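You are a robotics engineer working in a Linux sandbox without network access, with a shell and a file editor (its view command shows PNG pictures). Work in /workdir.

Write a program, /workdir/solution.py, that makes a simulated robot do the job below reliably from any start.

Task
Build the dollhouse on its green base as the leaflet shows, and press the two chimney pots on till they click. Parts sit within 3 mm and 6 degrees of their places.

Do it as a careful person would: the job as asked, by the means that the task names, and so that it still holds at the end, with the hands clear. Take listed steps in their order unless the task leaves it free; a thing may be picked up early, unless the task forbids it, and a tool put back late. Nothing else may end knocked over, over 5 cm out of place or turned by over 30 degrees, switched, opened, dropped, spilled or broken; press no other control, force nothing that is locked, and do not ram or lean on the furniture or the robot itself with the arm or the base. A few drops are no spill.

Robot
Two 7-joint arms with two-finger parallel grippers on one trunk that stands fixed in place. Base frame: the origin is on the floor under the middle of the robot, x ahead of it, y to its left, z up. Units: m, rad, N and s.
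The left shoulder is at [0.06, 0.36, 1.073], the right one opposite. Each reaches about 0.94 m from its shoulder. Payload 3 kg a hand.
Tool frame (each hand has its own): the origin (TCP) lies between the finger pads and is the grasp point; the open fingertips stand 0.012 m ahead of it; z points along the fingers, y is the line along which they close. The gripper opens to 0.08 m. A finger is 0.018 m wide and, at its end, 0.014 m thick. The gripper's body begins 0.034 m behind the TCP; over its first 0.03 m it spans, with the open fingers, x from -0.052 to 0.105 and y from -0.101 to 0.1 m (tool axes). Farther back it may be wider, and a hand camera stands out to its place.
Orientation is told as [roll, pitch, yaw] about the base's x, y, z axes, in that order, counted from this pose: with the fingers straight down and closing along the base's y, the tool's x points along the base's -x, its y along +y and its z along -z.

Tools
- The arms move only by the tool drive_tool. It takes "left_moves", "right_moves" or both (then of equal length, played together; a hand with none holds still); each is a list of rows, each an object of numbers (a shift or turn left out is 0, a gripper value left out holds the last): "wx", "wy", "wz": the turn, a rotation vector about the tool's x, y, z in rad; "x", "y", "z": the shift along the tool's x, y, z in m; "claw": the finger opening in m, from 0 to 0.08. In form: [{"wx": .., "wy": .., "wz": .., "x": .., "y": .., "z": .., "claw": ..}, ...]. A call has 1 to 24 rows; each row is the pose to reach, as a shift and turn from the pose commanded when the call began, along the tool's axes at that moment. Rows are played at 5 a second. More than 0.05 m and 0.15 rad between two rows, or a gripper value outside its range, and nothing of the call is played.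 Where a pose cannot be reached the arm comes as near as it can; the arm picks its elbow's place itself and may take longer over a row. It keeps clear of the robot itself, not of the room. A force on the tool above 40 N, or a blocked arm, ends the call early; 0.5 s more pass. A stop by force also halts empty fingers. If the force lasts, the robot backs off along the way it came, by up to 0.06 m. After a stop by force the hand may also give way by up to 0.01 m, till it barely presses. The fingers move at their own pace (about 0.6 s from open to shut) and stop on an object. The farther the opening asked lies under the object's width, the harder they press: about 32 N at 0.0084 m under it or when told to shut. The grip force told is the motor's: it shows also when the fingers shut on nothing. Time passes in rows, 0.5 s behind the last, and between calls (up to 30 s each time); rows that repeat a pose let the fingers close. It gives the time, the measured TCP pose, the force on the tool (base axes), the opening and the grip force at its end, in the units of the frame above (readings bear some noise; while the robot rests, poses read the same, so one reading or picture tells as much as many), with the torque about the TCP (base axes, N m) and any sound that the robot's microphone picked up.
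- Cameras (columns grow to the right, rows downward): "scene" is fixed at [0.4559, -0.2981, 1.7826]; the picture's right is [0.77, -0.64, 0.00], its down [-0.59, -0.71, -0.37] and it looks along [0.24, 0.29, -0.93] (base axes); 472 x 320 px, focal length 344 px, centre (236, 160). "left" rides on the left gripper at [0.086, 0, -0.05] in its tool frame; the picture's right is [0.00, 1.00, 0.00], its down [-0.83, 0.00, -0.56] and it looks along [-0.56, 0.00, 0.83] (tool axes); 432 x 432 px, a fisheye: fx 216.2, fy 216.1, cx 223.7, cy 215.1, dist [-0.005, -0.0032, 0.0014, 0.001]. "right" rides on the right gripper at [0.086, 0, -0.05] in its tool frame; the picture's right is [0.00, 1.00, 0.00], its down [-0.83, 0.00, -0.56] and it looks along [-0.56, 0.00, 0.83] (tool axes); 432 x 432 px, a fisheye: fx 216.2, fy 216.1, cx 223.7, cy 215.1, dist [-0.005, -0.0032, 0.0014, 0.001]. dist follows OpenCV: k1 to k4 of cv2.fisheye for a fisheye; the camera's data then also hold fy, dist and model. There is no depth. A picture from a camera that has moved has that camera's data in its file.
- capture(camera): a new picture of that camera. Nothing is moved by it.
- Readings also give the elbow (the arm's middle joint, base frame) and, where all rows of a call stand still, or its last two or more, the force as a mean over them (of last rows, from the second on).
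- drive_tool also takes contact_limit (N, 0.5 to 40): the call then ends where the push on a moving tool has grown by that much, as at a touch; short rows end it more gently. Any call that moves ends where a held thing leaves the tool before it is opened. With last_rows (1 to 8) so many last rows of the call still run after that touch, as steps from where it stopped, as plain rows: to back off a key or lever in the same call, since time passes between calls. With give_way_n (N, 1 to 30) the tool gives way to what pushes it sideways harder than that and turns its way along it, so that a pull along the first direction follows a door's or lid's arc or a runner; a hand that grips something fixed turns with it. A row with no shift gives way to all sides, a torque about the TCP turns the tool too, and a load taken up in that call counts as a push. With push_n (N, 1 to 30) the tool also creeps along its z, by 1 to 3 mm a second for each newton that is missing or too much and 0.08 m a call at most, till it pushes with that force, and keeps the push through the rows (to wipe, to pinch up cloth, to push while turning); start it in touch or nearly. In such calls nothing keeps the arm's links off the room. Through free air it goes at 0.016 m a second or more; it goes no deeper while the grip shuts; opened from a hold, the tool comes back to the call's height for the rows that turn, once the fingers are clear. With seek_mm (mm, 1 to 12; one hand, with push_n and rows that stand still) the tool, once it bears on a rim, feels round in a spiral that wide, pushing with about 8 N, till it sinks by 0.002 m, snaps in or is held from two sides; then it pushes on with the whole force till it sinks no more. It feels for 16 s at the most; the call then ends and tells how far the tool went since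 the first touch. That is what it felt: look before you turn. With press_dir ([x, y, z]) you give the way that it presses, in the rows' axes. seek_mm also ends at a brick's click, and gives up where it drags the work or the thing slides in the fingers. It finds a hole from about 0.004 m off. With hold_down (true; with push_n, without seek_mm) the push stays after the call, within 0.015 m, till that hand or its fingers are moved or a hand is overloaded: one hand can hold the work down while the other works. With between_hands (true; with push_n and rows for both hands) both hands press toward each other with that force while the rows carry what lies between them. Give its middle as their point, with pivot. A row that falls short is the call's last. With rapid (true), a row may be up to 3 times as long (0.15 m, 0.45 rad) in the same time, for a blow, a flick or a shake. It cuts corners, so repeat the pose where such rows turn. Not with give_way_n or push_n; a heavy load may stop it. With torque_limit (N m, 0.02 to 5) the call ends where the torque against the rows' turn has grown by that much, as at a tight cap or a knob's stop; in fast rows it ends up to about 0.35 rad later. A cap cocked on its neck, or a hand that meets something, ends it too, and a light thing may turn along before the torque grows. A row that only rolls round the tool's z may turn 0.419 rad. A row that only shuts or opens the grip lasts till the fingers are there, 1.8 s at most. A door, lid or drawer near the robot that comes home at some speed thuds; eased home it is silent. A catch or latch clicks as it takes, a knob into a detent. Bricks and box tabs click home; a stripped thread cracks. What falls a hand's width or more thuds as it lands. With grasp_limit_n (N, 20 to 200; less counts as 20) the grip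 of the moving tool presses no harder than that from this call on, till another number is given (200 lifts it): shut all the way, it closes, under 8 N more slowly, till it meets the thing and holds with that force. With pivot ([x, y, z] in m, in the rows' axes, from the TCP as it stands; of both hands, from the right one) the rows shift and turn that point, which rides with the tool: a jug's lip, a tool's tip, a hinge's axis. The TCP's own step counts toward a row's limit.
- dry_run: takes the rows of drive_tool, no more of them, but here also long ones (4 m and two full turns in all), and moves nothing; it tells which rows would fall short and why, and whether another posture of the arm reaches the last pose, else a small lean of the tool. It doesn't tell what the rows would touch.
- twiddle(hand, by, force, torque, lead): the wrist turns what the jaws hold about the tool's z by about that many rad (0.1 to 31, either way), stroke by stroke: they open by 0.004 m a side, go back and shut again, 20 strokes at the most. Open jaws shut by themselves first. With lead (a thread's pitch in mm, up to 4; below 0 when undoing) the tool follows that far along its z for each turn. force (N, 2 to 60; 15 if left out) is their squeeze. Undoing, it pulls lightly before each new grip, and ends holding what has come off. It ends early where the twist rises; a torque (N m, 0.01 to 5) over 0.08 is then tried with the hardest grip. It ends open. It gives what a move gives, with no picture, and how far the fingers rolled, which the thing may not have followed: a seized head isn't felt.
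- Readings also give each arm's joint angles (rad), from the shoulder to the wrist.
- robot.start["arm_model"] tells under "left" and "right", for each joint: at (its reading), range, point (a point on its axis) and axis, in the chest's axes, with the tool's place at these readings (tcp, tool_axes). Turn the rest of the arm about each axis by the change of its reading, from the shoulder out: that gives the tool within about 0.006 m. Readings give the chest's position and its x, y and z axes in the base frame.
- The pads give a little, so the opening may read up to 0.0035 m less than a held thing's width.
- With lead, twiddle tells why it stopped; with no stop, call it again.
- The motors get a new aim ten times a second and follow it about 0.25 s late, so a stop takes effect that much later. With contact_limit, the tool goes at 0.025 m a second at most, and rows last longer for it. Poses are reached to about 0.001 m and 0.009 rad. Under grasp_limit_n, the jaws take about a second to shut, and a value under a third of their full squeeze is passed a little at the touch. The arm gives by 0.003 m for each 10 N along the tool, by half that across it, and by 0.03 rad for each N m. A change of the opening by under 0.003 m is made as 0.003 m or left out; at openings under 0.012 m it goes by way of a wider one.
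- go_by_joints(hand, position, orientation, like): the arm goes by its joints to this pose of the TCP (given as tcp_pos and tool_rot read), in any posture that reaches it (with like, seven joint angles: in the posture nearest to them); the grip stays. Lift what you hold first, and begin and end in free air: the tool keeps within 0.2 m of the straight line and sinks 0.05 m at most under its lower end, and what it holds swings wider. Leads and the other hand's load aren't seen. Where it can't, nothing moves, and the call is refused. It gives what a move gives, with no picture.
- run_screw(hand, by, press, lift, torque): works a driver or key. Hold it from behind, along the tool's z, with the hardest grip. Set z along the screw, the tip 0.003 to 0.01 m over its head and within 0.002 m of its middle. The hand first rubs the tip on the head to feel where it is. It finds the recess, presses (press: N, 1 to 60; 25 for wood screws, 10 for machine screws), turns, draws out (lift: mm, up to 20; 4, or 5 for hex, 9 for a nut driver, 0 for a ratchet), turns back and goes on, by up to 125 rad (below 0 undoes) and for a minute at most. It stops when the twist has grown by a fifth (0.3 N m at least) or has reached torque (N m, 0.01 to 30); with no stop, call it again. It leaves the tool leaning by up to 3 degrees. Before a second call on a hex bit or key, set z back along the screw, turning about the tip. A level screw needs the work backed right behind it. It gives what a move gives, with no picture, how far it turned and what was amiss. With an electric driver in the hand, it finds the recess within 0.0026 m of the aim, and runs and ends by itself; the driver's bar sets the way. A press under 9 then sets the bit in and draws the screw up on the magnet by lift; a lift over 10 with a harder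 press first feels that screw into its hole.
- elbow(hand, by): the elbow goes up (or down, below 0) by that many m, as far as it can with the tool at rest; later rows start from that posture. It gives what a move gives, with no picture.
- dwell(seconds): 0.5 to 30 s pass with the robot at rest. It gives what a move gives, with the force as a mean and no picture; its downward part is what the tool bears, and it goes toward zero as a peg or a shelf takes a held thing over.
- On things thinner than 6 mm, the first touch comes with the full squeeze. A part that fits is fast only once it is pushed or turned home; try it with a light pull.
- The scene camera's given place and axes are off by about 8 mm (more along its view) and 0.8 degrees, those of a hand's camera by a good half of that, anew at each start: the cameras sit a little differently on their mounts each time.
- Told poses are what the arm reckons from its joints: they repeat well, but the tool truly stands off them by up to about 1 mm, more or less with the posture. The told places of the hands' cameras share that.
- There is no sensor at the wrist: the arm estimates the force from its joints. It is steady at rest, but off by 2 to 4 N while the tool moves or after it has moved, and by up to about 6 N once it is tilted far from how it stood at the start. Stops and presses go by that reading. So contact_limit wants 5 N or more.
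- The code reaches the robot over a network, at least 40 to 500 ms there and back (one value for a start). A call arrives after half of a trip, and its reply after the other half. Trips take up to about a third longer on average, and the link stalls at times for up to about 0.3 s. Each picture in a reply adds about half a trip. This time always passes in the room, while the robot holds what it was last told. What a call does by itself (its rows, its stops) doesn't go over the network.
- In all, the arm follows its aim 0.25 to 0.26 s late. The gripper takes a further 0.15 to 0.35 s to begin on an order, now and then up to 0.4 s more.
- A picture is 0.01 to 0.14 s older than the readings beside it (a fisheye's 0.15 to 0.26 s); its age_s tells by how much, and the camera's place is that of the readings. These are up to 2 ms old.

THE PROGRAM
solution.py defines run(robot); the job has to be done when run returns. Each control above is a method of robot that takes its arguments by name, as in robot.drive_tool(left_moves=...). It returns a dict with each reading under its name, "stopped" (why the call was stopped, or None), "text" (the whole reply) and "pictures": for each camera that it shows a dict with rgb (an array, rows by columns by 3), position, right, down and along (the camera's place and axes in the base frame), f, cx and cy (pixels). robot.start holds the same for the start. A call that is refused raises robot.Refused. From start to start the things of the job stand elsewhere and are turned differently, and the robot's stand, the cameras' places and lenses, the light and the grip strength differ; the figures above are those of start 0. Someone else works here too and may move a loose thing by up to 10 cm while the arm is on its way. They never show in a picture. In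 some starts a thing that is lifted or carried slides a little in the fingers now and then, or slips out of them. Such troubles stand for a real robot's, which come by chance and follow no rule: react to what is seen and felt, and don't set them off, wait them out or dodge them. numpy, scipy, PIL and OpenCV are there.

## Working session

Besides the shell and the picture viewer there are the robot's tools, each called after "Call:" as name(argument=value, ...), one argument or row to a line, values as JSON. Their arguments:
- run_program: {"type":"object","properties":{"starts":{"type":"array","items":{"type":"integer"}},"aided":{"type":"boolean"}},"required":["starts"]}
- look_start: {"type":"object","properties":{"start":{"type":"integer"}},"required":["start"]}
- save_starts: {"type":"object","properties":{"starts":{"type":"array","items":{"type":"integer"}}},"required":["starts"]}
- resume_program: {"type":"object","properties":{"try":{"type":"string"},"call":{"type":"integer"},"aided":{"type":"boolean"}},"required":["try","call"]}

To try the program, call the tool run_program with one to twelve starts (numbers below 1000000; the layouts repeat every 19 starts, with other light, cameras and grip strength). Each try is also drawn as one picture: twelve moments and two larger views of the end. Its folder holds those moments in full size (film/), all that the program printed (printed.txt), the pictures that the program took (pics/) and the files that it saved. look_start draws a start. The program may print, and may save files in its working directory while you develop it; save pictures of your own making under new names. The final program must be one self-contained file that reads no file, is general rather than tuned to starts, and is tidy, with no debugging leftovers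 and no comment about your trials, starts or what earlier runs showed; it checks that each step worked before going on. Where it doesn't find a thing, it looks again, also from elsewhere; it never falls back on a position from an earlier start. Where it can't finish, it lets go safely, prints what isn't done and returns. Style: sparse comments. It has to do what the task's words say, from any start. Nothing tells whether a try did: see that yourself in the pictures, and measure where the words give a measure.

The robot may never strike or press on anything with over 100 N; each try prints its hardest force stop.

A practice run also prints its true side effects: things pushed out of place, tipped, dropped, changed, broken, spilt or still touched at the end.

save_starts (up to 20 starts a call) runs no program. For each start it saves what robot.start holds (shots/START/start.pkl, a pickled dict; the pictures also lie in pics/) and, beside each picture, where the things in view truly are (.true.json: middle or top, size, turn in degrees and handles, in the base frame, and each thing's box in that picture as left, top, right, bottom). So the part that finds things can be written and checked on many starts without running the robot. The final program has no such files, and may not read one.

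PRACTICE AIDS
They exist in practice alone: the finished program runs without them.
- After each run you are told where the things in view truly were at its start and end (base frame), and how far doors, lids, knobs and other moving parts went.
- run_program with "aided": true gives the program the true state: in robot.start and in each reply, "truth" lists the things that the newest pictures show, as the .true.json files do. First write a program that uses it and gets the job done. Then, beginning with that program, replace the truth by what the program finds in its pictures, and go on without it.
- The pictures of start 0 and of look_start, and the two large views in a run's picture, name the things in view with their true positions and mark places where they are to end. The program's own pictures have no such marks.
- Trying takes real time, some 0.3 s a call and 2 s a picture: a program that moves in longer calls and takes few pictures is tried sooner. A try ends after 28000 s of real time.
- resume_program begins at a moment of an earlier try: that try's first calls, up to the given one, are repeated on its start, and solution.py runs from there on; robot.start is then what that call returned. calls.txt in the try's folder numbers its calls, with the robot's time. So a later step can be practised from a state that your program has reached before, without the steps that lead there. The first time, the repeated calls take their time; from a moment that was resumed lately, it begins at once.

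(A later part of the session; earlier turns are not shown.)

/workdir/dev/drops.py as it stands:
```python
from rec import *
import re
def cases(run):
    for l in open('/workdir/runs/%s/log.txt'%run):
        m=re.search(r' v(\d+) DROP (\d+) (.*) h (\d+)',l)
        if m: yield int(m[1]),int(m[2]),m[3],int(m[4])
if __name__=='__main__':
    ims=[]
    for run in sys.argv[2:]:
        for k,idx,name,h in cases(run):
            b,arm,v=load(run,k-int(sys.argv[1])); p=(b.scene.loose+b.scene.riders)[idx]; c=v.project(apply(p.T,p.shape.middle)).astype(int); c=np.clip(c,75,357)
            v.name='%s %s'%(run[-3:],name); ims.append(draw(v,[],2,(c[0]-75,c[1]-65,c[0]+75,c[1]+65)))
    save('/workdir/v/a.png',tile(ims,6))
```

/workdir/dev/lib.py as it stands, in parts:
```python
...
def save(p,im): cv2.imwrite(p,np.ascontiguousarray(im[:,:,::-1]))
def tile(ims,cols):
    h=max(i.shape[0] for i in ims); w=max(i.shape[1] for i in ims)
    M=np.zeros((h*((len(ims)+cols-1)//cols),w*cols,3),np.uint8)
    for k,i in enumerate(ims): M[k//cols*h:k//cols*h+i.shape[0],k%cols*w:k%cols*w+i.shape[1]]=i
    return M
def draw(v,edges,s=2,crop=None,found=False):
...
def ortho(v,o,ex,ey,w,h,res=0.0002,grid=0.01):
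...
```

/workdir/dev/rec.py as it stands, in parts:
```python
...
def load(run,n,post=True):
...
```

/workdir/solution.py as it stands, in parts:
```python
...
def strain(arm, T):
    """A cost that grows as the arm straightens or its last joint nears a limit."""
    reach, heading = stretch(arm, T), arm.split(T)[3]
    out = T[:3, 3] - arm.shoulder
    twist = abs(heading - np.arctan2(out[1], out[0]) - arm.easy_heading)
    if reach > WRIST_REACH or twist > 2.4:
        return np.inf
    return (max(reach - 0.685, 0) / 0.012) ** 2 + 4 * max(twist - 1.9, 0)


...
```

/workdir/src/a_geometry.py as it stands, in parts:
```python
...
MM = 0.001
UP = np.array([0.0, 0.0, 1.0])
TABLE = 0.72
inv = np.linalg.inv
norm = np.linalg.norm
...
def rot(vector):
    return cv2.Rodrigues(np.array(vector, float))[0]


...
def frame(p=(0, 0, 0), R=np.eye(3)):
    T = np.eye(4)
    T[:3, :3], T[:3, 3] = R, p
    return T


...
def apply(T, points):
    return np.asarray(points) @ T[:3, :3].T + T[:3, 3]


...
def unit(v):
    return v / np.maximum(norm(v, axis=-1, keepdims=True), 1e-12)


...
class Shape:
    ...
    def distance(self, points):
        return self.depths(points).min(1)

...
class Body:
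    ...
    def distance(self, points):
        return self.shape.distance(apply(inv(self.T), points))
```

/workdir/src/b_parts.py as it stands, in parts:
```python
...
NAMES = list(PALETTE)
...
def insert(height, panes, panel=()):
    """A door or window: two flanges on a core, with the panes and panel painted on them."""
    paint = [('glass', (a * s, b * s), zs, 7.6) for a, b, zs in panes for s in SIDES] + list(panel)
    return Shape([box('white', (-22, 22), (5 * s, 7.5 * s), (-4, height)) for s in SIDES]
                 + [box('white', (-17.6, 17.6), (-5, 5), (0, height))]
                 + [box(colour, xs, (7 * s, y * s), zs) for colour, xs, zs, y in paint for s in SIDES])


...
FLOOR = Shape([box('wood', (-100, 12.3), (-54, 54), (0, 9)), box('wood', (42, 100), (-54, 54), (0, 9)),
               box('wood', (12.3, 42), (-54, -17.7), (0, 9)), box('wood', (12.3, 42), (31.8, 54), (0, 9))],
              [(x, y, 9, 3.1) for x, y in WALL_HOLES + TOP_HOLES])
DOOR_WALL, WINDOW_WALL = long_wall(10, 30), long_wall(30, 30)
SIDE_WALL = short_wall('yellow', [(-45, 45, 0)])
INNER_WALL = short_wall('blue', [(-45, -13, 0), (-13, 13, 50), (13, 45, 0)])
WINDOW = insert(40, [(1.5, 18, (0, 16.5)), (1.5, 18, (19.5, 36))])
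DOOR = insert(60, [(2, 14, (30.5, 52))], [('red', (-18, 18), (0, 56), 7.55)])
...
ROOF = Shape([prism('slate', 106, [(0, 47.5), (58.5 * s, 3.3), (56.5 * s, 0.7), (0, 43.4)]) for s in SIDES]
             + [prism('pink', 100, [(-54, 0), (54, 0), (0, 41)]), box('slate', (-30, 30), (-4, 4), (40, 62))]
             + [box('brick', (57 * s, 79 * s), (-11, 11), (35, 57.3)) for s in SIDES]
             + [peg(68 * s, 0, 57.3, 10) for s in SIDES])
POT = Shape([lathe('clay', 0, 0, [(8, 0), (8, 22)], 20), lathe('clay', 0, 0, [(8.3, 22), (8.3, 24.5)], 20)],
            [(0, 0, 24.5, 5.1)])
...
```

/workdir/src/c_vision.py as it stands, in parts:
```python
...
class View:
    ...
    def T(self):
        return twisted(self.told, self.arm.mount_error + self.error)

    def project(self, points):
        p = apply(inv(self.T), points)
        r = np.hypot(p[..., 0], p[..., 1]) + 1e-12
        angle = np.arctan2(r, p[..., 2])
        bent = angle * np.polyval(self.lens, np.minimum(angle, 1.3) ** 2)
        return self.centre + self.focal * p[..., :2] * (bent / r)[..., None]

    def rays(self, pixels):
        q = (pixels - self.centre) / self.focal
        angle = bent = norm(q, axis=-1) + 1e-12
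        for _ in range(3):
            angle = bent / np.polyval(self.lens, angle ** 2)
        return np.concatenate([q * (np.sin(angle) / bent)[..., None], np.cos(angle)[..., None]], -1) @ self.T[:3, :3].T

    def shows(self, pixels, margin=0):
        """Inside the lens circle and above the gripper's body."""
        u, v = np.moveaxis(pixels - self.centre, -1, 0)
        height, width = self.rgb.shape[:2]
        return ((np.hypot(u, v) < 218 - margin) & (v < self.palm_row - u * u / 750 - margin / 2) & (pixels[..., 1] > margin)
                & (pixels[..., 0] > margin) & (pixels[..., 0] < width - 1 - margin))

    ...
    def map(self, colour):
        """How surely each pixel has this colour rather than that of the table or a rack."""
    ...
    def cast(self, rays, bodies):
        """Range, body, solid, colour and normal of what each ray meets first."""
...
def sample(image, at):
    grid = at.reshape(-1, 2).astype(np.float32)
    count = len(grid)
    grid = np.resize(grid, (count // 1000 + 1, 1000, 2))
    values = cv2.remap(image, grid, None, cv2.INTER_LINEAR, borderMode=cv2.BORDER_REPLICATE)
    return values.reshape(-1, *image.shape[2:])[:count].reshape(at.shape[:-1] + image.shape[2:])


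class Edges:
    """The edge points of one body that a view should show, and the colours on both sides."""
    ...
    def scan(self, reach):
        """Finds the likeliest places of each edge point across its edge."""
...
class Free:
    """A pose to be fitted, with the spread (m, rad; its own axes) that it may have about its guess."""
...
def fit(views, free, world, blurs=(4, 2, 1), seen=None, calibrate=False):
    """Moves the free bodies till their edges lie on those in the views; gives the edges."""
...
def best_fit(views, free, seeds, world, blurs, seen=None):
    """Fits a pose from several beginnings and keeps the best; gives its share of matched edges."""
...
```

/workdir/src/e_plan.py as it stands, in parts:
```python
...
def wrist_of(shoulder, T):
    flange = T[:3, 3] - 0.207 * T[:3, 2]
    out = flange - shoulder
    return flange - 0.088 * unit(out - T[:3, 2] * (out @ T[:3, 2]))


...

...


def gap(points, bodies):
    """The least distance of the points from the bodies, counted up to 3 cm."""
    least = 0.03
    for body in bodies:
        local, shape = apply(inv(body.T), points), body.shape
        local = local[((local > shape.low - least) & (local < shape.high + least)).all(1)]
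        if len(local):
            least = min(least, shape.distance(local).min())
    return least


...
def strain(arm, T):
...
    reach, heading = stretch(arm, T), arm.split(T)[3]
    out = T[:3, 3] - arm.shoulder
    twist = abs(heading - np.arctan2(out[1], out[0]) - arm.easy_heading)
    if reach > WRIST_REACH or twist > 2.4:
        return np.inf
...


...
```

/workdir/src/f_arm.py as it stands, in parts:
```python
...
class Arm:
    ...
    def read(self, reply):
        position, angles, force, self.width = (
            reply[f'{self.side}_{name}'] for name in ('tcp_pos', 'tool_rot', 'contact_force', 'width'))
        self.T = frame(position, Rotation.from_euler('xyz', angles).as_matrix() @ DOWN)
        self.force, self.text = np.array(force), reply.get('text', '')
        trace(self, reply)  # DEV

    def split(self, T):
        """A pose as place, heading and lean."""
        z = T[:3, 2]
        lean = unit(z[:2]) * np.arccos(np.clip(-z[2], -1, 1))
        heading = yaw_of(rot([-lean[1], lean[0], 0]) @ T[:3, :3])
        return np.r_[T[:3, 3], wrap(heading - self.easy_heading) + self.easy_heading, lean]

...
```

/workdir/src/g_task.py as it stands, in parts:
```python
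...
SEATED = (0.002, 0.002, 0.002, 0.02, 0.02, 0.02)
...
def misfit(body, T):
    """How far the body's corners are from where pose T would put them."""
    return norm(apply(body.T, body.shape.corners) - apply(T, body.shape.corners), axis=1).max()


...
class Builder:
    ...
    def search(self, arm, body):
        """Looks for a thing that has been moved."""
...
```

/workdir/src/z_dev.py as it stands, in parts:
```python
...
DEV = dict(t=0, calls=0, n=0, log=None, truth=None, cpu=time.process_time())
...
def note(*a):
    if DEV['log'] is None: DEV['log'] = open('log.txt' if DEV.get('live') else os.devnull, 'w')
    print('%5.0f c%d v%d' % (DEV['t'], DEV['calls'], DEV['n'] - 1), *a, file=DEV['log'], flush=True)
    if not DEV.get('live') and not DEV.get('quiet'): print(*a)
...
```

View /workdir/start0/pics/000_scene.png

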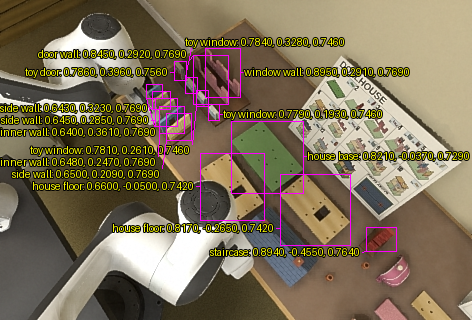

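```bash
cd /workdir; python - <<'E'
import re
p='src/e_plan.py'; s=open(p).read()
s=s.replace('''def gap(points, bodies):''','''def wrist_bend(arm, T):
    """How far the hand hangs down from the forearm's line; near zero the wrist may flip over."""
    out = wrist_of(arm.shoulder, T) - arm.shoulder
    side = unit(np.cross(UP, out))
    forearm = rot(side * (np.arccos(min((0.0476 + out @ out) / (0.7856 * norm(out)), 1)) + 0.21)) @ unit(out)
    return np.arctan2(np.cross(forearm, T[:3, 2]) @ side, forearm @ T[:3, 2]) + abs(T[:3, 2] @ side)


def gap(points, bodies):''')
s=s.replace('''    """A cost that grows as the arm straightens or its last joint nears a limit."""''','''    """A cost that grows as the arm straightens or its wrist nears a limit."""''')
s=s.replace('''    return (max(reach - 0.685, 0) / 0.012) ** 2 + 4 * max(twist - 1.9, 0)
''','''    return (max(reach - 0.685, 0) / 0.012) ** 2 + 4 * max(twist - 1.9, 0) + 6 * max(0.3 - wrist_bend(arm, T), 0)
''')
open(p,'w').write(s)
E
cat dev/feas2.py; cat dev/why.py | head -30; grep -h "==" runs/019_start20[0-2]/log.txt | awk '{printf "%s%s/%s ", $5, $(NF-2), $NF} END{print ""}'
```

```text
from feas import builder
from rec import *
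def P(b,arm,part,seat,early=0):
    c,g,pose,room=plan_grasp(arm,part,b.base.T@mm(0,0,early)@seat,b.scene.world)
    return 'XX' if g is None else '%.0f@%.0f'%(c,np.degrees(np.arccos(-pose[2,2])))+('x' if part.shape is FLOOR and g.width>.05 else '')
def go(b):
    S=b.scene; L,R=b.left,b.right; out=[]
    def do(arm,part,seat,early=0,show=True):
        r=P(b,arm,part,seat,early)
        if early and (r=='XX' or int(r.split('@')[0])>12) and part is not S.windows[0]:
            st=mm(-48,-20,22 if seat[2,3]<.09 else 101); r+='('+P(b,arm,part,st); part.carrier,part.local=b.base,st; r+=','+P(b,arm,part,seat,early)+')'
        if show or r=='XX' or int(r.split('@')[0])>5: out.append(part.name[:2]+':'+r)
        part.carrier,part.local=b.base,seat
    do(R,S.stairs,mm(27,-2,18)); b.base.T=plan_site(L,R,b.base,S.world)[-1]
    w=S.windows[0]; keep=w.carrier,w.local; st=mm(-48,-20,22); a=P(b,L,w,st)
    do(L,S.door_wall,mm(0,46,18)); do(L,S.door,mm(-48,46,28),17)
    d=P(b,L,w,mm(48,46,48),17); w.carrier,w.local=b.base,st; out.append('W %s(%s,%s)'%(d,a,P(b,L,w,mm(48,46,48),17))); w.local=mm(48,46,48)
    for z,sw,iw,f in((18,S.side_walls[:2],S.inner_walls[0],S.floors[0]),(97,S.side_walls[2:],S.inner_walls[1],S.floors[1])):
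        if z==97:
            do(L,S.window_wall,mm(0,46,z)); do(L,S.windows[2],mm(-48,46,z+30),17); do(L,S.windows[1],mm(48,46,z+30),17)
        do(L,sw[0],mm(91,-4,z),0,False); do(L,sw[1],mm(-91,-4,z),0,False); do(L,iw,mm(0,-4,z),0,False); do(R,f,mm(0,0,z+70))
    do(R,S.roof,mm(0,0,176)); do(R,S.pots[0],mm(-68,0,233.3),0,False); do(R,S.pots[1],mm(68,0,233.3),0,False)
    return out
if __name__=='__main__':
    for s in map(int,sys.argv[1:]): print(s,*go(builder(s)),flush=True)
from rec import *
def at(run,k):
    b=Builder(FR()); lib._restore(b,pickle.load(open('/workdir/runs/%s/rec/step%02d.st'%(run,k),'rb'))); return b
def why(b,arm,part,seat,every=1):
    W=b.scene.world; seat=b.base.T@seat
    for g in grasps_for(part.shape)[::every]:
        o=[]
        for T in (part.T@g.approach,shifted(seat,g.early*UP)@g.pose):
            gs=[(hand_gap(arm,T,g.opening,part,[x]),x.name) for x in W if x is not part]; m=min(gs)
            o.append('reach %.0f gap %.1f %-12s'%(stretch(arm,T)*1e3,m[0]*1e3,m[1]))
        print('lean %2.0f'%np.degrees(np.arccos(-g.pose[2,2])),g.pose[:3,3]*1e3,*o)
if __name__=='__main__':
    b=at('015_start21',3); why(b,b.left,b.scene.windows[0],b.steps[0][2],2)
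    b=at('015_start21',9); why(b,b.left,b.scene.windows[0],b.steps[0][2],2)
    b=at('015_start0',7); why(b,b.right,min(b.scene.floors,key=lambda f:f.T[0,3]),b.steps[0][2])
staircase30/14.9 window15/3.0 door20/5.8 door9/2.8 door9/2.8 window21/1.6 window21/1.6 side15/6.0 side15/6.0 inner0/5.5 floor0/9.8 window20/16.0 window9/2.7 window9/2.7 window21/1.6 window21/1.6 side15/6.0 side15/6.0 inner15/16.4 floor0/14.0 roof15/23.3 chimney20/4.5 chimney15/5.0 staircase35/15.6 door25/4.4 door15/2.1 door15/2.1 window27/1.2 window27/1.2 side15/6.0 side15/6.0 inner15/10.4 floor5/8.9 window20/16.0 window15/2.1 window15/2.1 window24/1.4 window24/1.4 side15/6.0 side15/6.0 staircase30/12.9 door25/4.4 door18/1.8 door18/1.8 window15/3.0 window39/1.0 side20/5.8 side15/6.0 inner15/10.4 floor5/7.3 window25/15.1 window18/1.8 window18/1.8 window33/1.0 window33/1.0 side20/5.8 side15/6.0 inner15/16.4 floor0/5.1 roof20/22.1 chimney25/4.2 chimney15/4.9 
```

```bash
cd /workdir; cat > src/d_stray.py <<'E'
# ---------------------------------------------------------------- finding a part that has fallen

CELL = 3 * MM
TUMBLED = (0.008, 0.008, 0.008, 0.2, 0.2, 0.2)
RANDOM = np.random.default_rng(0)


def evidence(part, views, world, points):
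    """How surely the part's colours show at the points with no known thing to account for them."""
    colours = {s.colour for s in part.shape.solids} - {'wood'} or {'wood'}
    total, count = np.zeros(len(points)), np.zeros(len(points))
    for view in views:
        height, width = view.rgb.shape[:2]
        pixels = np.dstack(np.meshgrid(np.arange(0.5, width, 2), np.arange(0.5, height, 2)))
        reach, _, _, colour, _ = view.cast(view.rays(pixels.reshape(-1, 2)), world)
        reach, colour = (cv2.resize(np.float32(v).reshape(pixels.shape[:2]), (width, height), interpolation=cv2.INTER_NEAREST)
                         for v in (np.minimum(reach, 2), colour))
        known = np.max([cv2.dilate(np.float32(colour == k), np.ones((5, 5))) * view.map(NAMES[int(k)]) * (k > 1)
                        for k in np.unique(colour)], axis=0)
        own = cv2.dilate(np.max([view.map(c) for c in colours], axis=0), np.ones((2, 2)))
        at = view.project(points)
        visible = view.shows(at) & (norm(points - view.T[:3, 3], axis=1) < sample(reach, at) + CELL)
        total += visible * np.log(sample(np.float32(np.minimum(own, 1 - 0.7 * known) + 0.05), at))
        count += visible
    values = np.exp((total + 0.7 * np.log(0.15)) / (count + 0.7))
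    for body in world:
        near = np.flatnonzero(norm(points - apply(body.T, body.shape.middle), axis=1) < body.shape.radius)
        for some in np.array_split(near, len(near) // 20000 + 1):
            values[some[body.distance(points[some]) < -1.5 * MM]] = -0.3
    return np.where(points[:, 2] < TABLE - 1.5 * MM, -0.3, values)


def guesses(part, views, world, spot, count):
    """Poses at which the part fills the most evidence, by many climbs from random beginnings."""
    shape, low, size = part.shape, np.r_[spot - 0.21, TABLE - 0.006], (140, 140, 90)
    points = low + CELL * np.indices(size).reshape(3, -1).T
    grid = evidence(part, views, world, points)
    cloud = RANDOM.uniform(shape.low - 0.012, shape.high + 0.012, (20000, 3))
    depth = shape.distance(cloud)
    inner, outer = (cloud[k][:n] - shape.middle for k, n in ((depth < 0, 90), ((depth > 0.005) & (depth < 0.01), 40)))

    def score(R, p):
        a, b = (grid[np.ravel_multi_index(np.int32((cloud @ R.as_matrix().transpose(0, 2, 1) + p[:, None] - low) / CELL + 0.5).T,
                                          size, mode='clip')] for cloud in (inner, outer))
        return a.mean(0) - 0.35 * np.maximum(b, 0).mean(0)

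    odds = np.maximum(grid, 0) ** 5
    p, R = points[RANDOM.choice(len(points), 6000, p=odds / odds.sum())], Rotation.random(6000, RANDOM)
    best = score(R, p)
    for scale in np.geomspace(1, 0.08, 70):
        q = p + RANDOM.normal(0, scale * (0.004 + shape.radius / 6), p.shape)
        Q = Rotation.from_rotvec(RANDOM.normal(0, 0.4 * scale, p.shape)) * R
        new = score(Q, q)
        keep = np.argsort(-np.maximum(new, best))[:int(len(p) * 0.965)]
        keep += len(p) * (new > best)[keep]
        p, R, best = np.vstack([p, q])[keep], Rotation.concatenate([R, Q])[keep], np.r_[best, new][keep]
    poses, spread = [], inner[:30]
    while len(poses) < count and best.max() > 0.15:
        k = best.argmax()
        poses.append(frame(p[k], R[k].as_matrix()) @ frame(-shape.middle))
        note('   guess %.2f' % best[k], p[k].round(3), R[k].as_matrix()[2].round(1))  # DEV
        places = np.einsum('nij,mj->nmi', R.as_matrix(), spread) + p[:, None]
        best[np.maximum(shape.distance(apply(inv(poses[-1]), places.reshape(-1, 3))), 0).reshape(len(p), -1).mean(1) < 2.5 * MM] = 0
    return poses


def flips(shape):
    turns = [np.zeros(3), *(np.pi * np.eye(3))]
    return [frame(shape.middle) @ frame(R=rot(turn)) @ frame(-shape.middle) for turn in turns]


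def track_down(part, views, world, spot):
    """Fits a part that may lie anyhow near the spot; gives the share of its edges that are matched."""
    others = [b for b in world if b is not part]
    seeds = [part.T] + [T @ flip for T in guesses(part, views, others, spot, 4) for flip in flips(part.shape)]
    best_fit(views, Free(part, TUMBLED), seeds, others + [part], (5, 2.5, 1.3))
    return best_fit(views, Free(part, TUMBLED), [part.T @ flip for flip in flips(part.shape)], others + [part], (3, 1.5, 1.2))


E
cat > dev/stray.py <<'E'
from drops import *
import lib
lib.DEV['quiet']=True
def case(run,k,idx,nv=4):
    b,arm,v=load(run,k); views=[]
    for n in range(k-nv+1,k+1):
        _,a,v=load(run,n); v.arm=arm; views.append(v)
    return b,arm,views,(b.scene.loose+b.scene.riders)[idx]
def overlay(b,part,views,W,s=2):
    ims=[]
    for v in views:
        e=Edges(v,part,W); E=[e]*bool(len(e.local))
        for e in E: e.scan(4)
        c=np.clip(v.project(apply(part.T,part.shape.middle)).astype(int),70,362); ims.append(draw(v,E,s,(c[0]-70,c[1]-60,c[0]+70,c[1]+60)))
    return ims
if __name__=='__main__':
    ims=[]
    for a in sys.argv[1:]:
        run,_,which=a.partition(':')
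        for j,(k,idx,name,h) in enumerate(cases(run)):
            if which and str(j) not in which: continue
            b,arm,views,part=case(run,k,idx); home=part.T; t=time.time()
            W=[x for x in b.scene.world if x is not part]
            sh=track_down(part,views,W,apply(part.T,part.shape.middle)[:2]); W=W+[part]
            print(run[-3:],j,name,'%.2f'%sh,'mid',apply(part.T,part.shape.middle).round(3).tolist(),'up',part.T[2,:3].round(2),'moved %.0f'%(misfit(part,home)*1e3),'%.0fs'%(time.time()-t),flush=True)
            for v in views: v.name='%s %d %.2f'%(run[-3:],j,sh)
            ims+=overlay(b,part,views[1::2],W)
    save('/workdir/v/a.png',tile(ims,6))
E
python dev/stray.py 020_start300 020_start301
```

```text
300 0 staircase 0.79 mid [0.863, -0.422, 0.763] up [-0.01  0.01  1.  ] moved 1 5s
300 1 chimney pot 0.85 mid [0.794, -0.435, 0.732] up [-0.01 -0.01  1.  ] moved 17 5s
300 2 door 0.75 mid [0.736, 0.393, 0.727] up [-0.01  1.   -0.01] moved 123 10s
300 3 side wall 0.80 mid [0.704, 0.228, 0.768] up [ 0.   -0.01  1.  ] moved 91 9s
300 4 door wall 0.80 mid [0.863, 0.303, 0.768] up [-0.  0.  1.] moved 2 11s
301 0 staircase 0.80 mid [0.878, -0.466, 0.764] up [-0.01  0.01  1.  ] moved 2 6s
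301 1 chimney pot 0.85 mid [0.724, -0.445, 0.733] up [-0.02  0.01  1.  ] moved 2 5s
301 2 door 0.28 mid [1.011, 0.375, 0.859] up [ 0.09 -0.99  0.1 ] moved 301 7s
301 3 side wall 0.81 mid [0.647, 0.197, 0.768] up [-0. -0.  1.] moved 1 8s
301 4 door wall 0.81 mid [0.834, 0.293, 0.768] up [-0.  0.  1.] moved 2 9s
```

View /workdir/v/a.png

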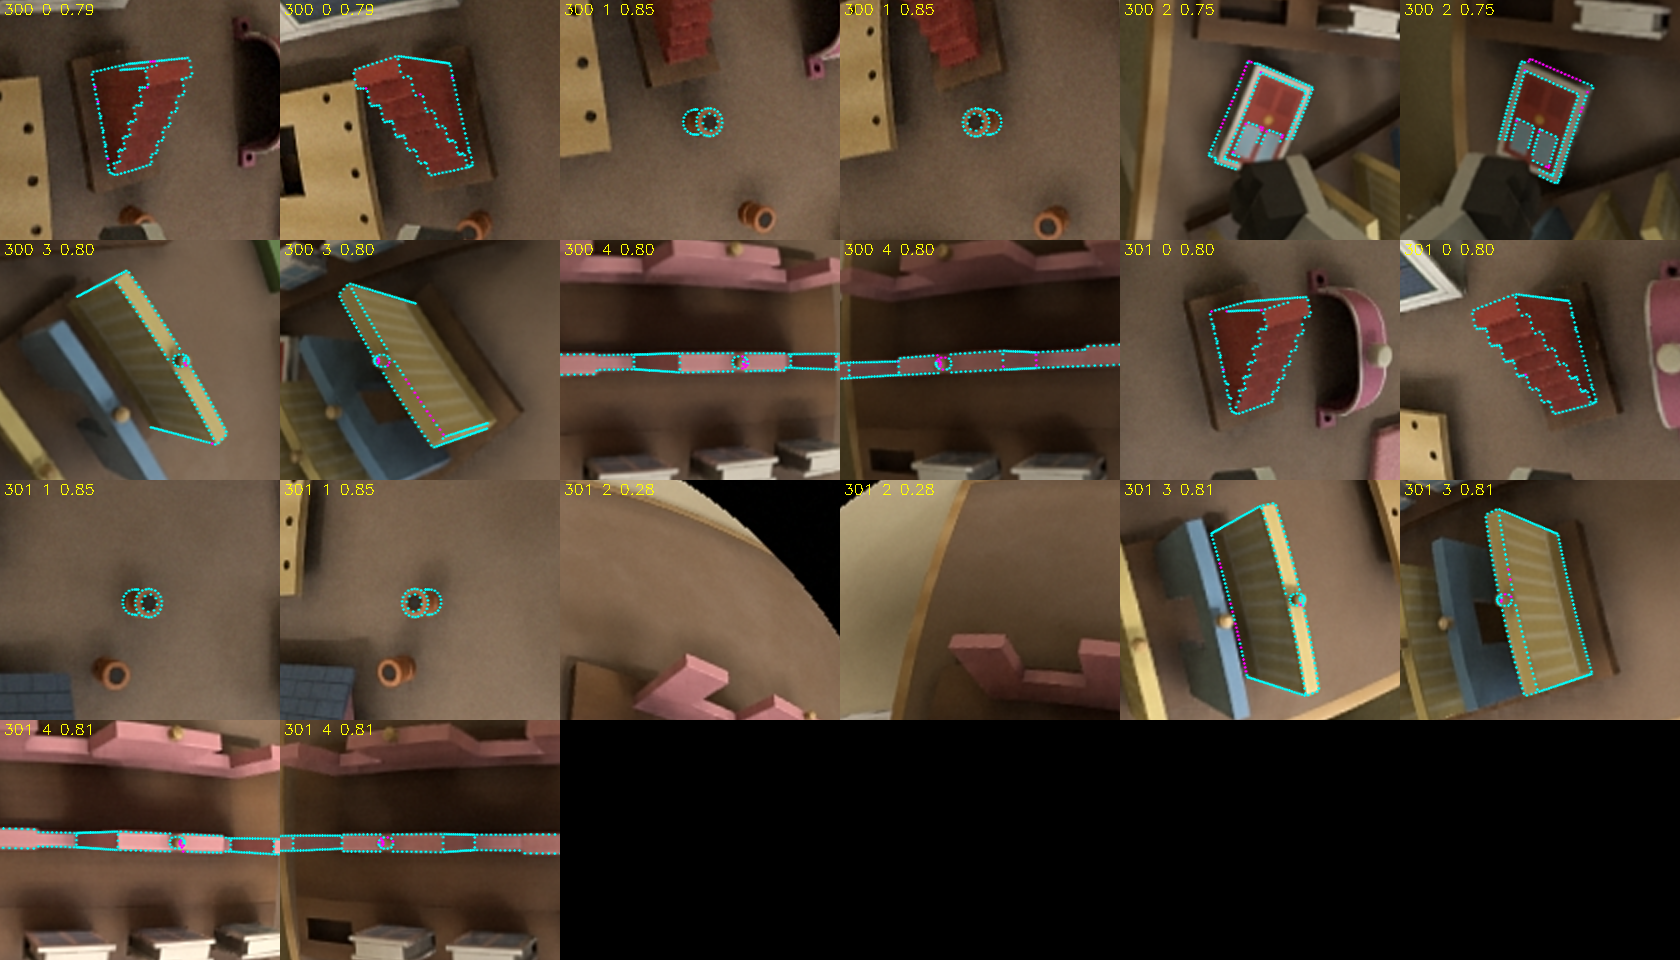

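```bash
cd /workdir; cp v/a.png v/a0.png; python dev/stray.py 020_start302 020_start303 020_start304 020_start305; cp v/a.png v/b.png; cp v/a0.png v/a.png
```

```text
302 0 staircase 0.53 mid [0.842, -0.377, 0.759] up [-0.94 -0.34 -0.05] moved 110 8s
302 1 chimney pot 0.81 mid [0.761, -0.443, 0.729] up [-0.79  0.61  0.08] moved 36 5s
302 2 door 0.79 mid [0.777, 0.403, 0.757] up [0.01 0.01 1.  ] moved 48 6s
302 3 side wall 0.81 mid [0.627, 0.226, 0.774] up [-0.    0.11  0.99] moved 13 7s
302 4 door wall 0.79 mid [0.84, 0.303, 0.777] up [-0.  0.  1.] moved 9 7s
303 0 staircase 0.74 mid [0.833, -0.461, 0.764] up [-0.  0.  1.] moved 2 6s
303 1 floor 0.85 mid [0.834, -0.267, 0.743] up [ 0. -0.  1.] moved 10 8s
303 2 door 0.19 mid [0.895, 0.569, 0.74] up [0.72 0.3  0.62] moved 265 8s
303 3 side wall 0.79 mid [0.631, 0.234, 0.769] up [0. 0. 1.] moved 91 6s
303 4 door wall 0.80 mid [0.847, 0.284, 0.769] up [-0.    0.21  0.98] moved 17 7s
304 0 staircase 0.79 mid [0.893, -0.453, 0.763] up [-0.    0.01  1.  ] moved 2 4s
304 1 chimney pot 0.84 mid [0.819, -0.483, 0.732] up [0.01 0.02 1.  ] moved 1 4s
304 2 floor 0.84 mid [0.815, -0.244, 0.742] up [0. 0. 1.] moved 23 6s
304 3 door 0.51 mid [0.98, 0.376, 0.877] up [-0.01 -0.82 -0.57] moved 254 4s
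304 4 side wall 0.74 mid [0.651, 0.208, 0.768] up [-0.    0.01  1.  ] moved 2 6s
304 5 door wall 0.78 mid [0.846, 0.291, 0.768] up [-0.  0.  1.] moved 2 6s
305 0 staircase 0.49 mid [0.832, -0.479, 0.741] up [0.98 0.2  0.  ] moved 126 6s
305 1 chimney pot 0.83 mid [0.802, -0.466, 0.733] up [0. 0. 1.] moved 17 5s
305 2 door 0.59 mid [0.849, 0.124, 0.869] up [-0.8  -0.58 -0.13] moved 337 6s
305 3 side wall 0.80 mid [0.629, 0.24, 0.769] up [ 0.01 -0.    1.  ] moved 91 7s
305 4 door wall 0.81 mid [0.796, 0.259, 0.758] up [-0.    0.86  0.51] moved 74 8s
```

View /workdir/v/b.png

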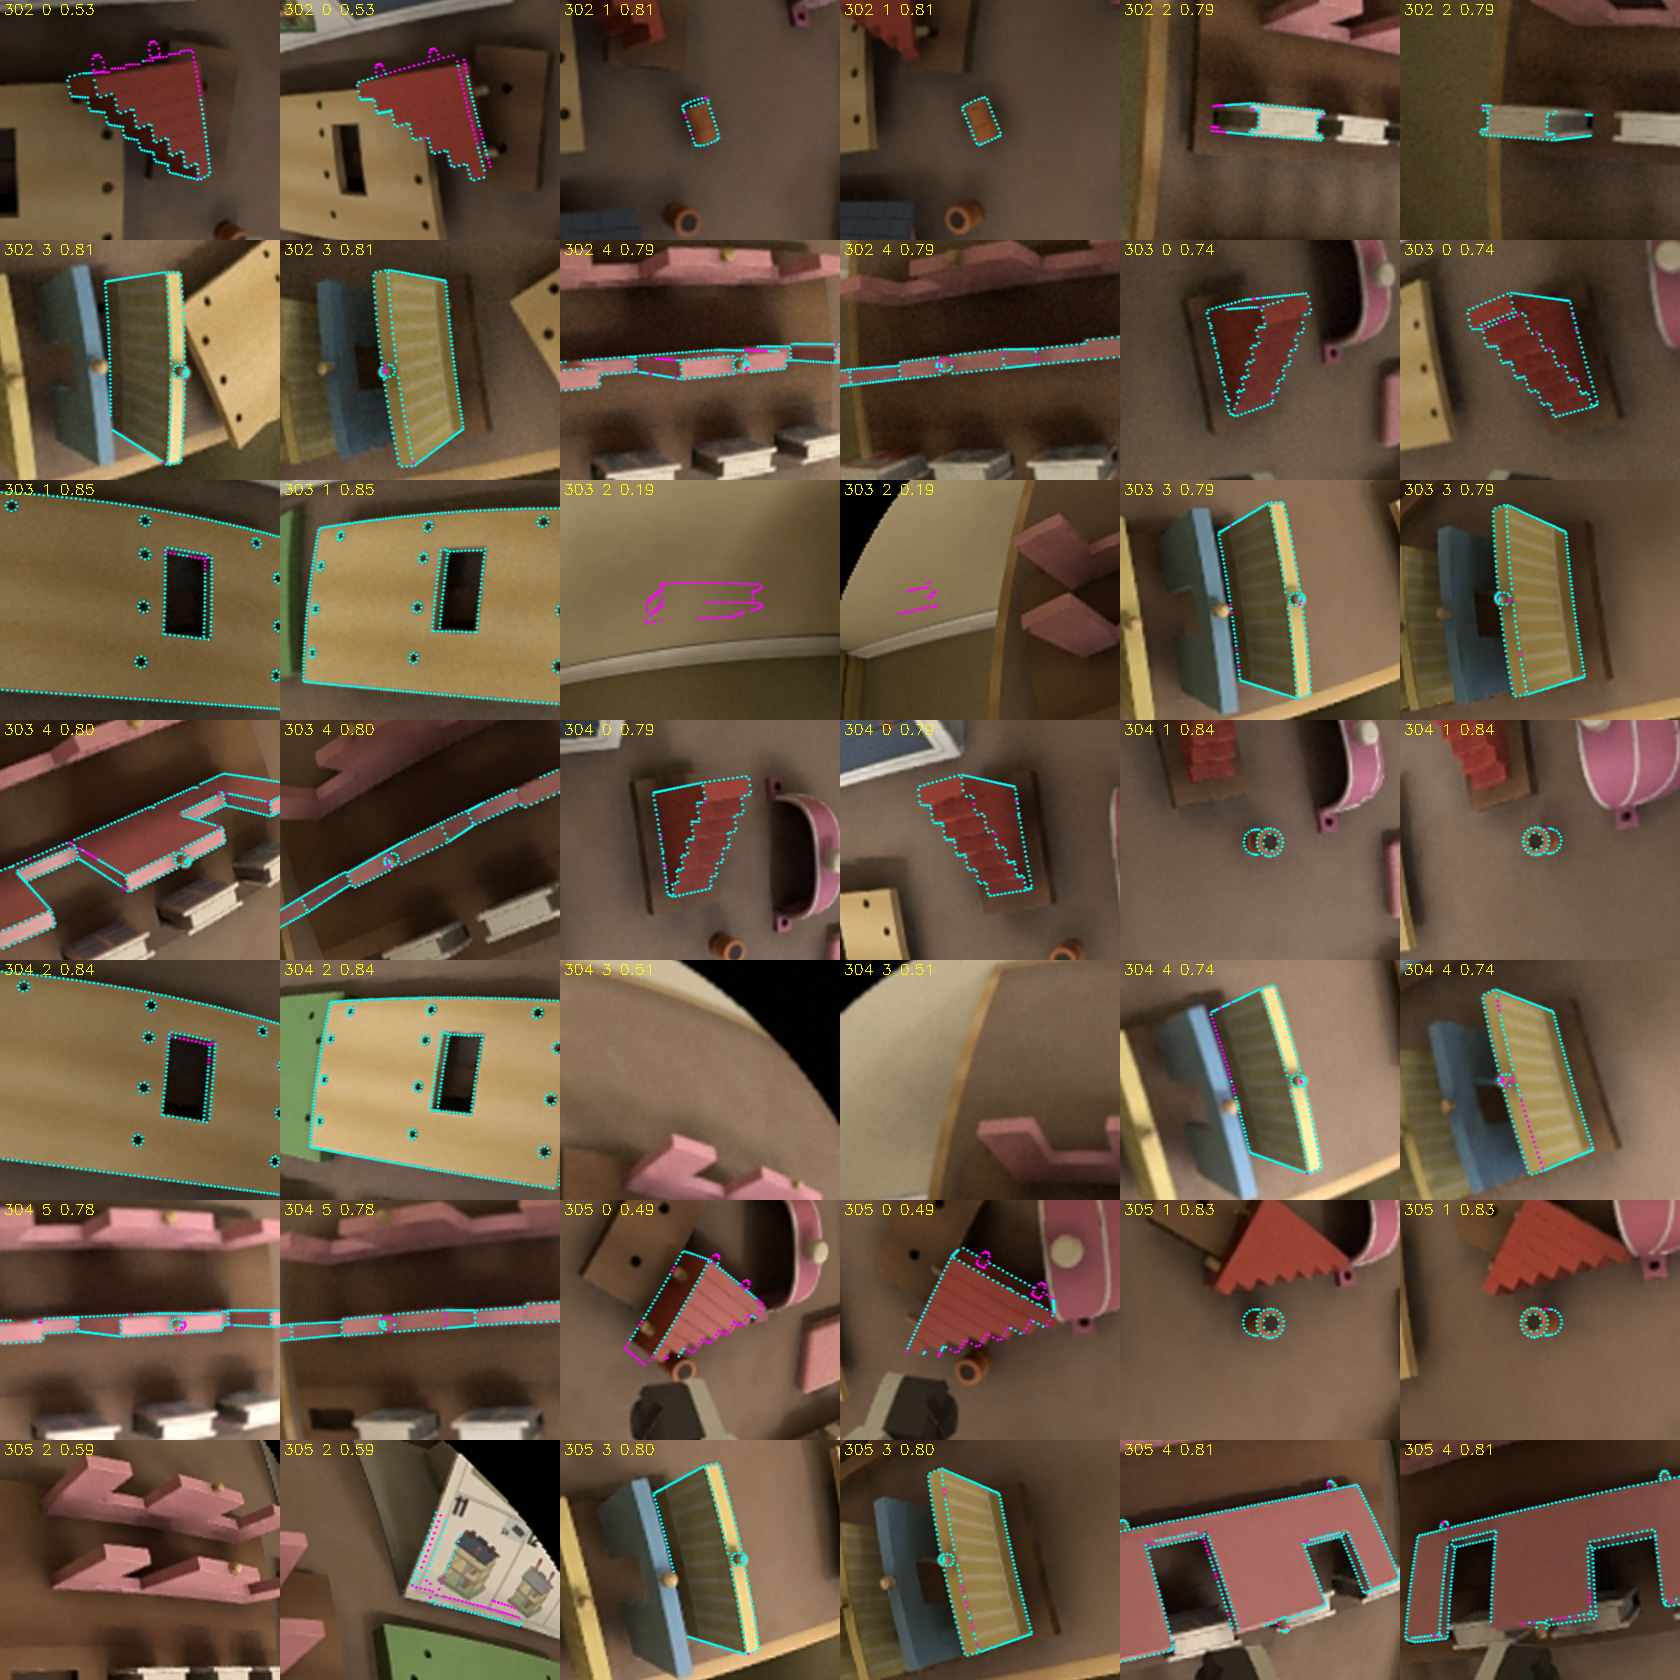

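```bash
cd /workdir; python - <<'E'
p='src/d_stray.py'; s=open(p).read()
a=s.index('def flips')
s=s[:a]+'''def flips(shape):
    """The turns after which a shape fills about the same space."""
    turns = [frame(shape.middle) @ frame(R=R) @ frame(-shape.middle) for R in Rotation.create_group('O').as_matrix()]
    cloud = RANDOM.uniform(shape.low, shape.high, (2000, 3))
    cloud = cloud[shape.distance(cloud) < 0]
    return [T for T in turns if (shape.distance(apply(T, cloud)) < 3 * MM).mean() > 0.75]


def resting(part, T, others):
    points = apply(T, part.shape.points)
    return points[:, 2].min() < TABLE + 0.025 or gap(points, others) < 0.012


def track_down(part, views, world, spot):
    """Fits a part that may lie anyhow near the spot; gives the share of its edges that are matched."""
    others, turns = [b for b in world if b is not part], flips(part.shape)
    seeds = [T @ turn for T in guesses(part, views, others, spot, 5) if resting(part, T, others) for turn in turns]
    best_fit(views, Free(part, TUMBLED), [part.T] + seeds, others + [part], (5, 2.5, 1.3))
    share = best_fit(views, Free(part, TUMBLED), [part.T @ turn for turn in turns], others + [part], (3, 1.5, 1.2))
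    return share * resting(part, part.T, others)


'''
open(p,'w').write(s)
E
python dev/stray.py 020_start302:01 020_start305:02 020_start304:3 020_start300:2
python - <<'E'
import sys; sys.path.insert(0,'dev')
from stray import *
print([(n,len(flips(globals()[n]))) for n in 'STAIRS DOOR WINDOW DOOR_WALL WINDOW_WALL SIDE_WALL INNER_WALL FLOOR ROOF POT'.split()])
ims=[]
for run,k,idx in (('020_start302',25,7),('020_start304',25,7)):
    for kk,i,name,h in cases(run):
        if 'pot' in name:
            b,arm,views,part=case(run,kk,i); W=[x for x in b.scene.world if x is not part]; track_down(part,views,W,part.T[:2,3])
            for v in views:
                c=v.project(apply(part.T,part.shape.middle)).astype(int); ims.append(draw(v,[],7,(c[0]-22,c[1]-22,c[0]+22,c[1]+22)))
save('/workdir/v/b.png',tile(ims,4))
E
for k in 0 1 2 3 4 7 8 9 11 14 15 16; do echo -n "$k: "; for d in runs/019_start*; do awk -v k=$k '/####/{s=$6} /check/ && s==k {l=$5" "$6" "$7" "$8} END{printf "%s ", l}' $d/log.txt | sed -E 's/\|[^ ]* ?$/] /; s/\/[0-9]+//'; done; echo; done
```

```text
302 0 staircase 0.76 mid [0.838, -0.381, 0.757] up [0.93 0.   0.37] moved 96 6s
302 1 chimney pot 0.80 mid [0.761, -0.443, 0.729] up [-0.53  0.84  0.08] moved 35 8s
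305 0 staircase 0.72 mid [0.832, -0.477, 0.741] up [-0.98 -0.01 -0.21] moved 128 6s
305 2 door 0.19 mid [0.756, 0.373, 0.754] up [-1.   -0.04 -0.03] moved 82 6s
304 3 door 0.21 mid [0.916, 0.625, 0.749] up [-0.21  0.32  0.93] moved 276 8s
300 2 door 0.75 mid [0.736, 0.393, 0.727] up [ 0.01 -1.   -0.01] moved 140 10s
[('STAIRS', 2), ('DOOR', 8), ('WINDOW', 8), ('DOOR_WALL', 4), ('WINDOW_WALL', 4), ('SIDE_WALL', 8), ('INNER_WALL', 4), ('FLOOR', 4), ('ROOF', 2), ('POT', 24)]
0: 0.73 [0.2 3.8 -1.4] 0.61 [0.0 -0.3 -1.4] 0.68 [0.2 -0.3 -1.2] 0.70 [0.2 -0.5 -1.2] 0.71 [-0.1 -0.6 -1.1] 0.62 [-0.2 0.1 -0.9] 0.67 [0.2 -0.2 -0.9] 0.59 [0.0 0.1 -1.1] 0.59 [0.2 -0.2 -0.9] 0.69 [0.1 -0.3 -0.9] 0.66 [0.3 -0.3 -0.8] 0.68 [-0.2 0.2 -1.1] 
1: 0.75 [-0.0 0.4 0.0] 0.73 [0.1 0.4 -0.1] 0.73 [0.2 0.4 -0.1] 0.71 [0.2 0.4 0.1] 0.73 [-0.1 0.4 0.1] 0.71 [0.1 0.4 0.0] 0.74 [0.1 0.3 -0.3] 0.69 [-0.1 0.3 -0.0] 0.72 [0.1 0.6 0.2] 0.73 [0.1 0.4 -0.2] 0.74 [-0.1 0.3 -0.1] 0.72 [-0.0 0.5 0.1] 
2: 0.74 [-0.4 -1.1 -1.5] 0.76 [0.6 -0.1 -1.2] 0.73 [0.1 -0.3 -1.5] 0.72 [0.2 -0.4 -0.7] 0.75 [-0.0 -0.2 -1.3] 0.74 [-0.5 0.0 -1.1] 0.75 [-0.8 -0.4 -0.9] 0.71 [0.6 0.1 -1.1] 0.74 [0.2 -0.2 -1.4] 0.72 [0.9 -0.7 -1.3] 0.79 [-0.7 0.2 -1.3] 0.77 [-0.8 -0.8 -1.1] 
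3: 0.75 [-0.3 0.7 -0.9] 0.70 [-0.2 0.6 -1.0] 0.77 [0.0 1.2 0.2] 0.70 [0.3 0.2 -1.0] 0.73 [-0.0 0.2 -0.9] 0.77 [-0.2 0.7 -1.0] 0.81 [0.3 0.0 -1.3] 0.67 [-0.1 0.7 -1.5] 0.79 [0.5 0.9 -0.8] 0.64 [0.4 -0.3 -1.2] 0.78 [-0.6 -0.0 -1.0] 0.79 [0.6 0.2 -1.0] 
4: 0.80 [0.0 0.7 -0.2] 0.75 [-0.1 0.7 0.2] 0.76 [0.1 -0.3 0.3] 0.71 [0.0 1.1 0.7] 0.78 [0.0 0.8 0.2] 0.79 [0.2 0.7 0.3] 0.77 [0.1 -0.8 1.1] 0.79 [0.1 0.4 -0.1] 0.81 [0.2 0.6 -0.4] 0.75 [0.1 0.7 0.1] 0.75 [-0.2 0.3 -0.6]  
7: 0.77 [-0.0 0.0 -0.0] 0.78 [-0.0 -0.0 -0.1] 0.79 [0.0 0.1 0.0] 0.81 [-0.1 0.0 0.0] 0.81 [0.0 0.1 0.0] 0.79 [0.0 0.1 0.2] 0.81 [0.0 0.1 0.0]  0.79 [0.0 0.1 -0.0] 0.80 [-0.1 0.1 -0.1] 0.78 [0.1 -0.1 -0.1]  
8: 0.73 [0.0 0.3 0.1] 0.73 [-0.0 0.3 -0.1] 0.72 [-0.0 0.2 -0.1] 0.68 [0.0 0.0 -0.1] 0.71 [0.0 0.3 -0.1] 0.71 [0.0 0.2 -0.1] 0.73 [0.2 -0.1 -0.6]  0.71 [-0.1 0.2 -0.3] 0.72 [-0.1 0.1 -0.6] 0.73 [0.1 -0.0 -0.3]  
9: 0.78 [-0.6 0.1 -1.2] 0.79 [-0.5 -0.1 -1.2] 0.73 [-0.3 -0.3 -0.8] 0.70 [-0.6 -0.1 -1.3] 0.74 [-0.5 1.0 -1.1] 0.77 [0.2 -0.2 -1.5] 0.78 [-0.6 -0.4 -1.3]  0.74 [-0.3 0.2 -1.8] 0.74 [-0.6 0.4 -0.9] 0.81 [-0.4 -0.1 -1.5]  
11: 0.78 [-0.3 -0.0 0.7] 0.79 [0.1 -0.2 0.3] 0.68 [0.0 0.0 -0.5] 0.72 [0.5 1.6 3.3] 0.67 [0.1 0.4 -0.3] 0.73 [-0.0 -0.1 -0.4] 0.71 [0.0 0.2 -0.1]  0.74 [0.3 -0.4 -0.5] 0.74 [0.1 1.2 0.8] 0.77 [0.1 1.3 1.3]  
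14: 0.80 [-0.1 -0.0 -0.1]  0.77 [-0.1 -0.0 -0.1] 0.80 [-0.0 0.0 -0.1] 0.78 [-0.1 0.1 0.1] 0.78 [-0.1 0.0 -0.1] 0.81 [0.0 0.0 0.0]  0.79 [-0.1 -0.0 -0.1] 0.81 [-0.2 -0.0 -0.0] 0.78 [0.0 0.0 -0.1]  
15: 0.74 [-0.0 0.1 -0.0]  0.75 [-0.0 0.3 -0.1] 0.72 [-0.0 0.1 0.0] 0.76 [-0.1 0.0 0.2] 0.74 [0.0 0.1 -0.0] 0.72 [-0.1 -0.1 0.3]  0.73 [-0.0 0.1 -0.1] 0.72 [-0.1 -0.0 -0.0] 0.76 [0.0 0.2 -0.0]  
16: 0.70 [0.7 -0.1 0.5]  0.75 [0.5 -0.2 0.8] 0.76 [1.3 0.2 1.8] 0.74 [0.9 -0.0 0.9] 0.74 [0.8 -0.2 0.9] 0.80 [0.5 -0.0 0.9]  0.75 [0.7 -0.0 0.9] 0.80 [0.2 -0.4 0.1] 0.76 [0.8 -0.1 0.7]  
```

View /workdir/v/b.png

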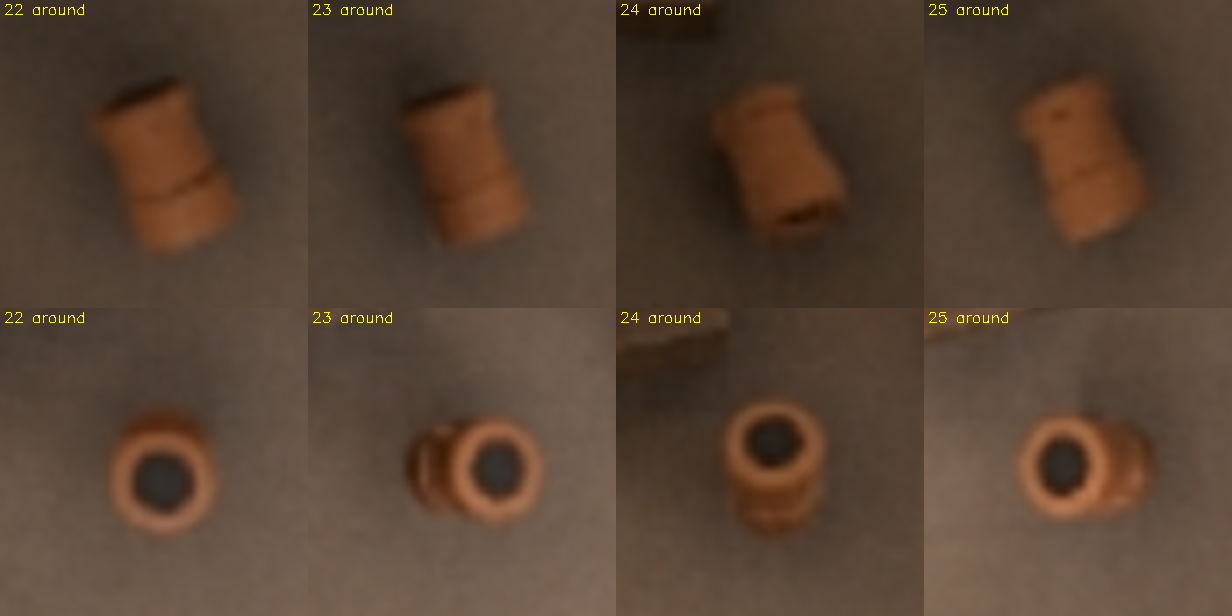

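```bash
cd /workdir; python - <<'E'
import sys; sys.path.insert(0,'dev')
from stray import *
ims=[]
for run in ('019_start200','019_start203','019_start205'):
    ns=[int(re.search(r' v(\d+)',l)[1]) for l in open('runs/%s/log.txt'%run) if 'check' in l][-2:]
    for n in ns:
        b,arm,v=load(run,n); p=min([x for x in b.scene.pots if x.carrier is b.base],key=lambda x:norm(x.T[:3,3]-arm.T[:3,3]))
        fit([v],[Free(p,SEATED)],b.scene.world)
        eye=v.T[:3,3]; d=unit(np.r_[(p.T[:3,3]-eye)[:2],0]); ex=np.cross(d,UP)
        im=ortho(v,p.T[:3,3]-0.014*ex+0.032*UP,ex,-UP,0.028,0.040,0.0001,0.002); ims.append(im)
        print(np.degrees(np.arcsin(unit(eye-p.T[:3,3])[2])),norm(eye-p.T[:3,3]))
b,arm,views,part=case('020_start302',25,7); W=[x for x in b.scene.world if x is not part]; track_down(part,views,W,part.T[:2,3]); print(part.T[:3,2])
z=unit(part.T[:3,2]*[1,1,0]); c=apply(part.T,POT.middle); z=z*np.sign(z[0]); ex=np.cross(z,UP)
for v in views: ims.append(ortho(v,c-0.014*ex+0.020*z,ex,-z,0.028,0.040,0.0001,0.002))
save('/workdir/v/b.png',tile(ims,5))
E
```

```text
66.36598697796931 0.16195985420584574
63.35018824747733 0.16080743876465897
69.58294469320408 0.15354704903578145
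57.9338558226073 0.1498179464550951
66.08857850773605 0.16098243135279258
62.81712153741121 0.15862740615537924
[0.96 0.25 0.09]
```

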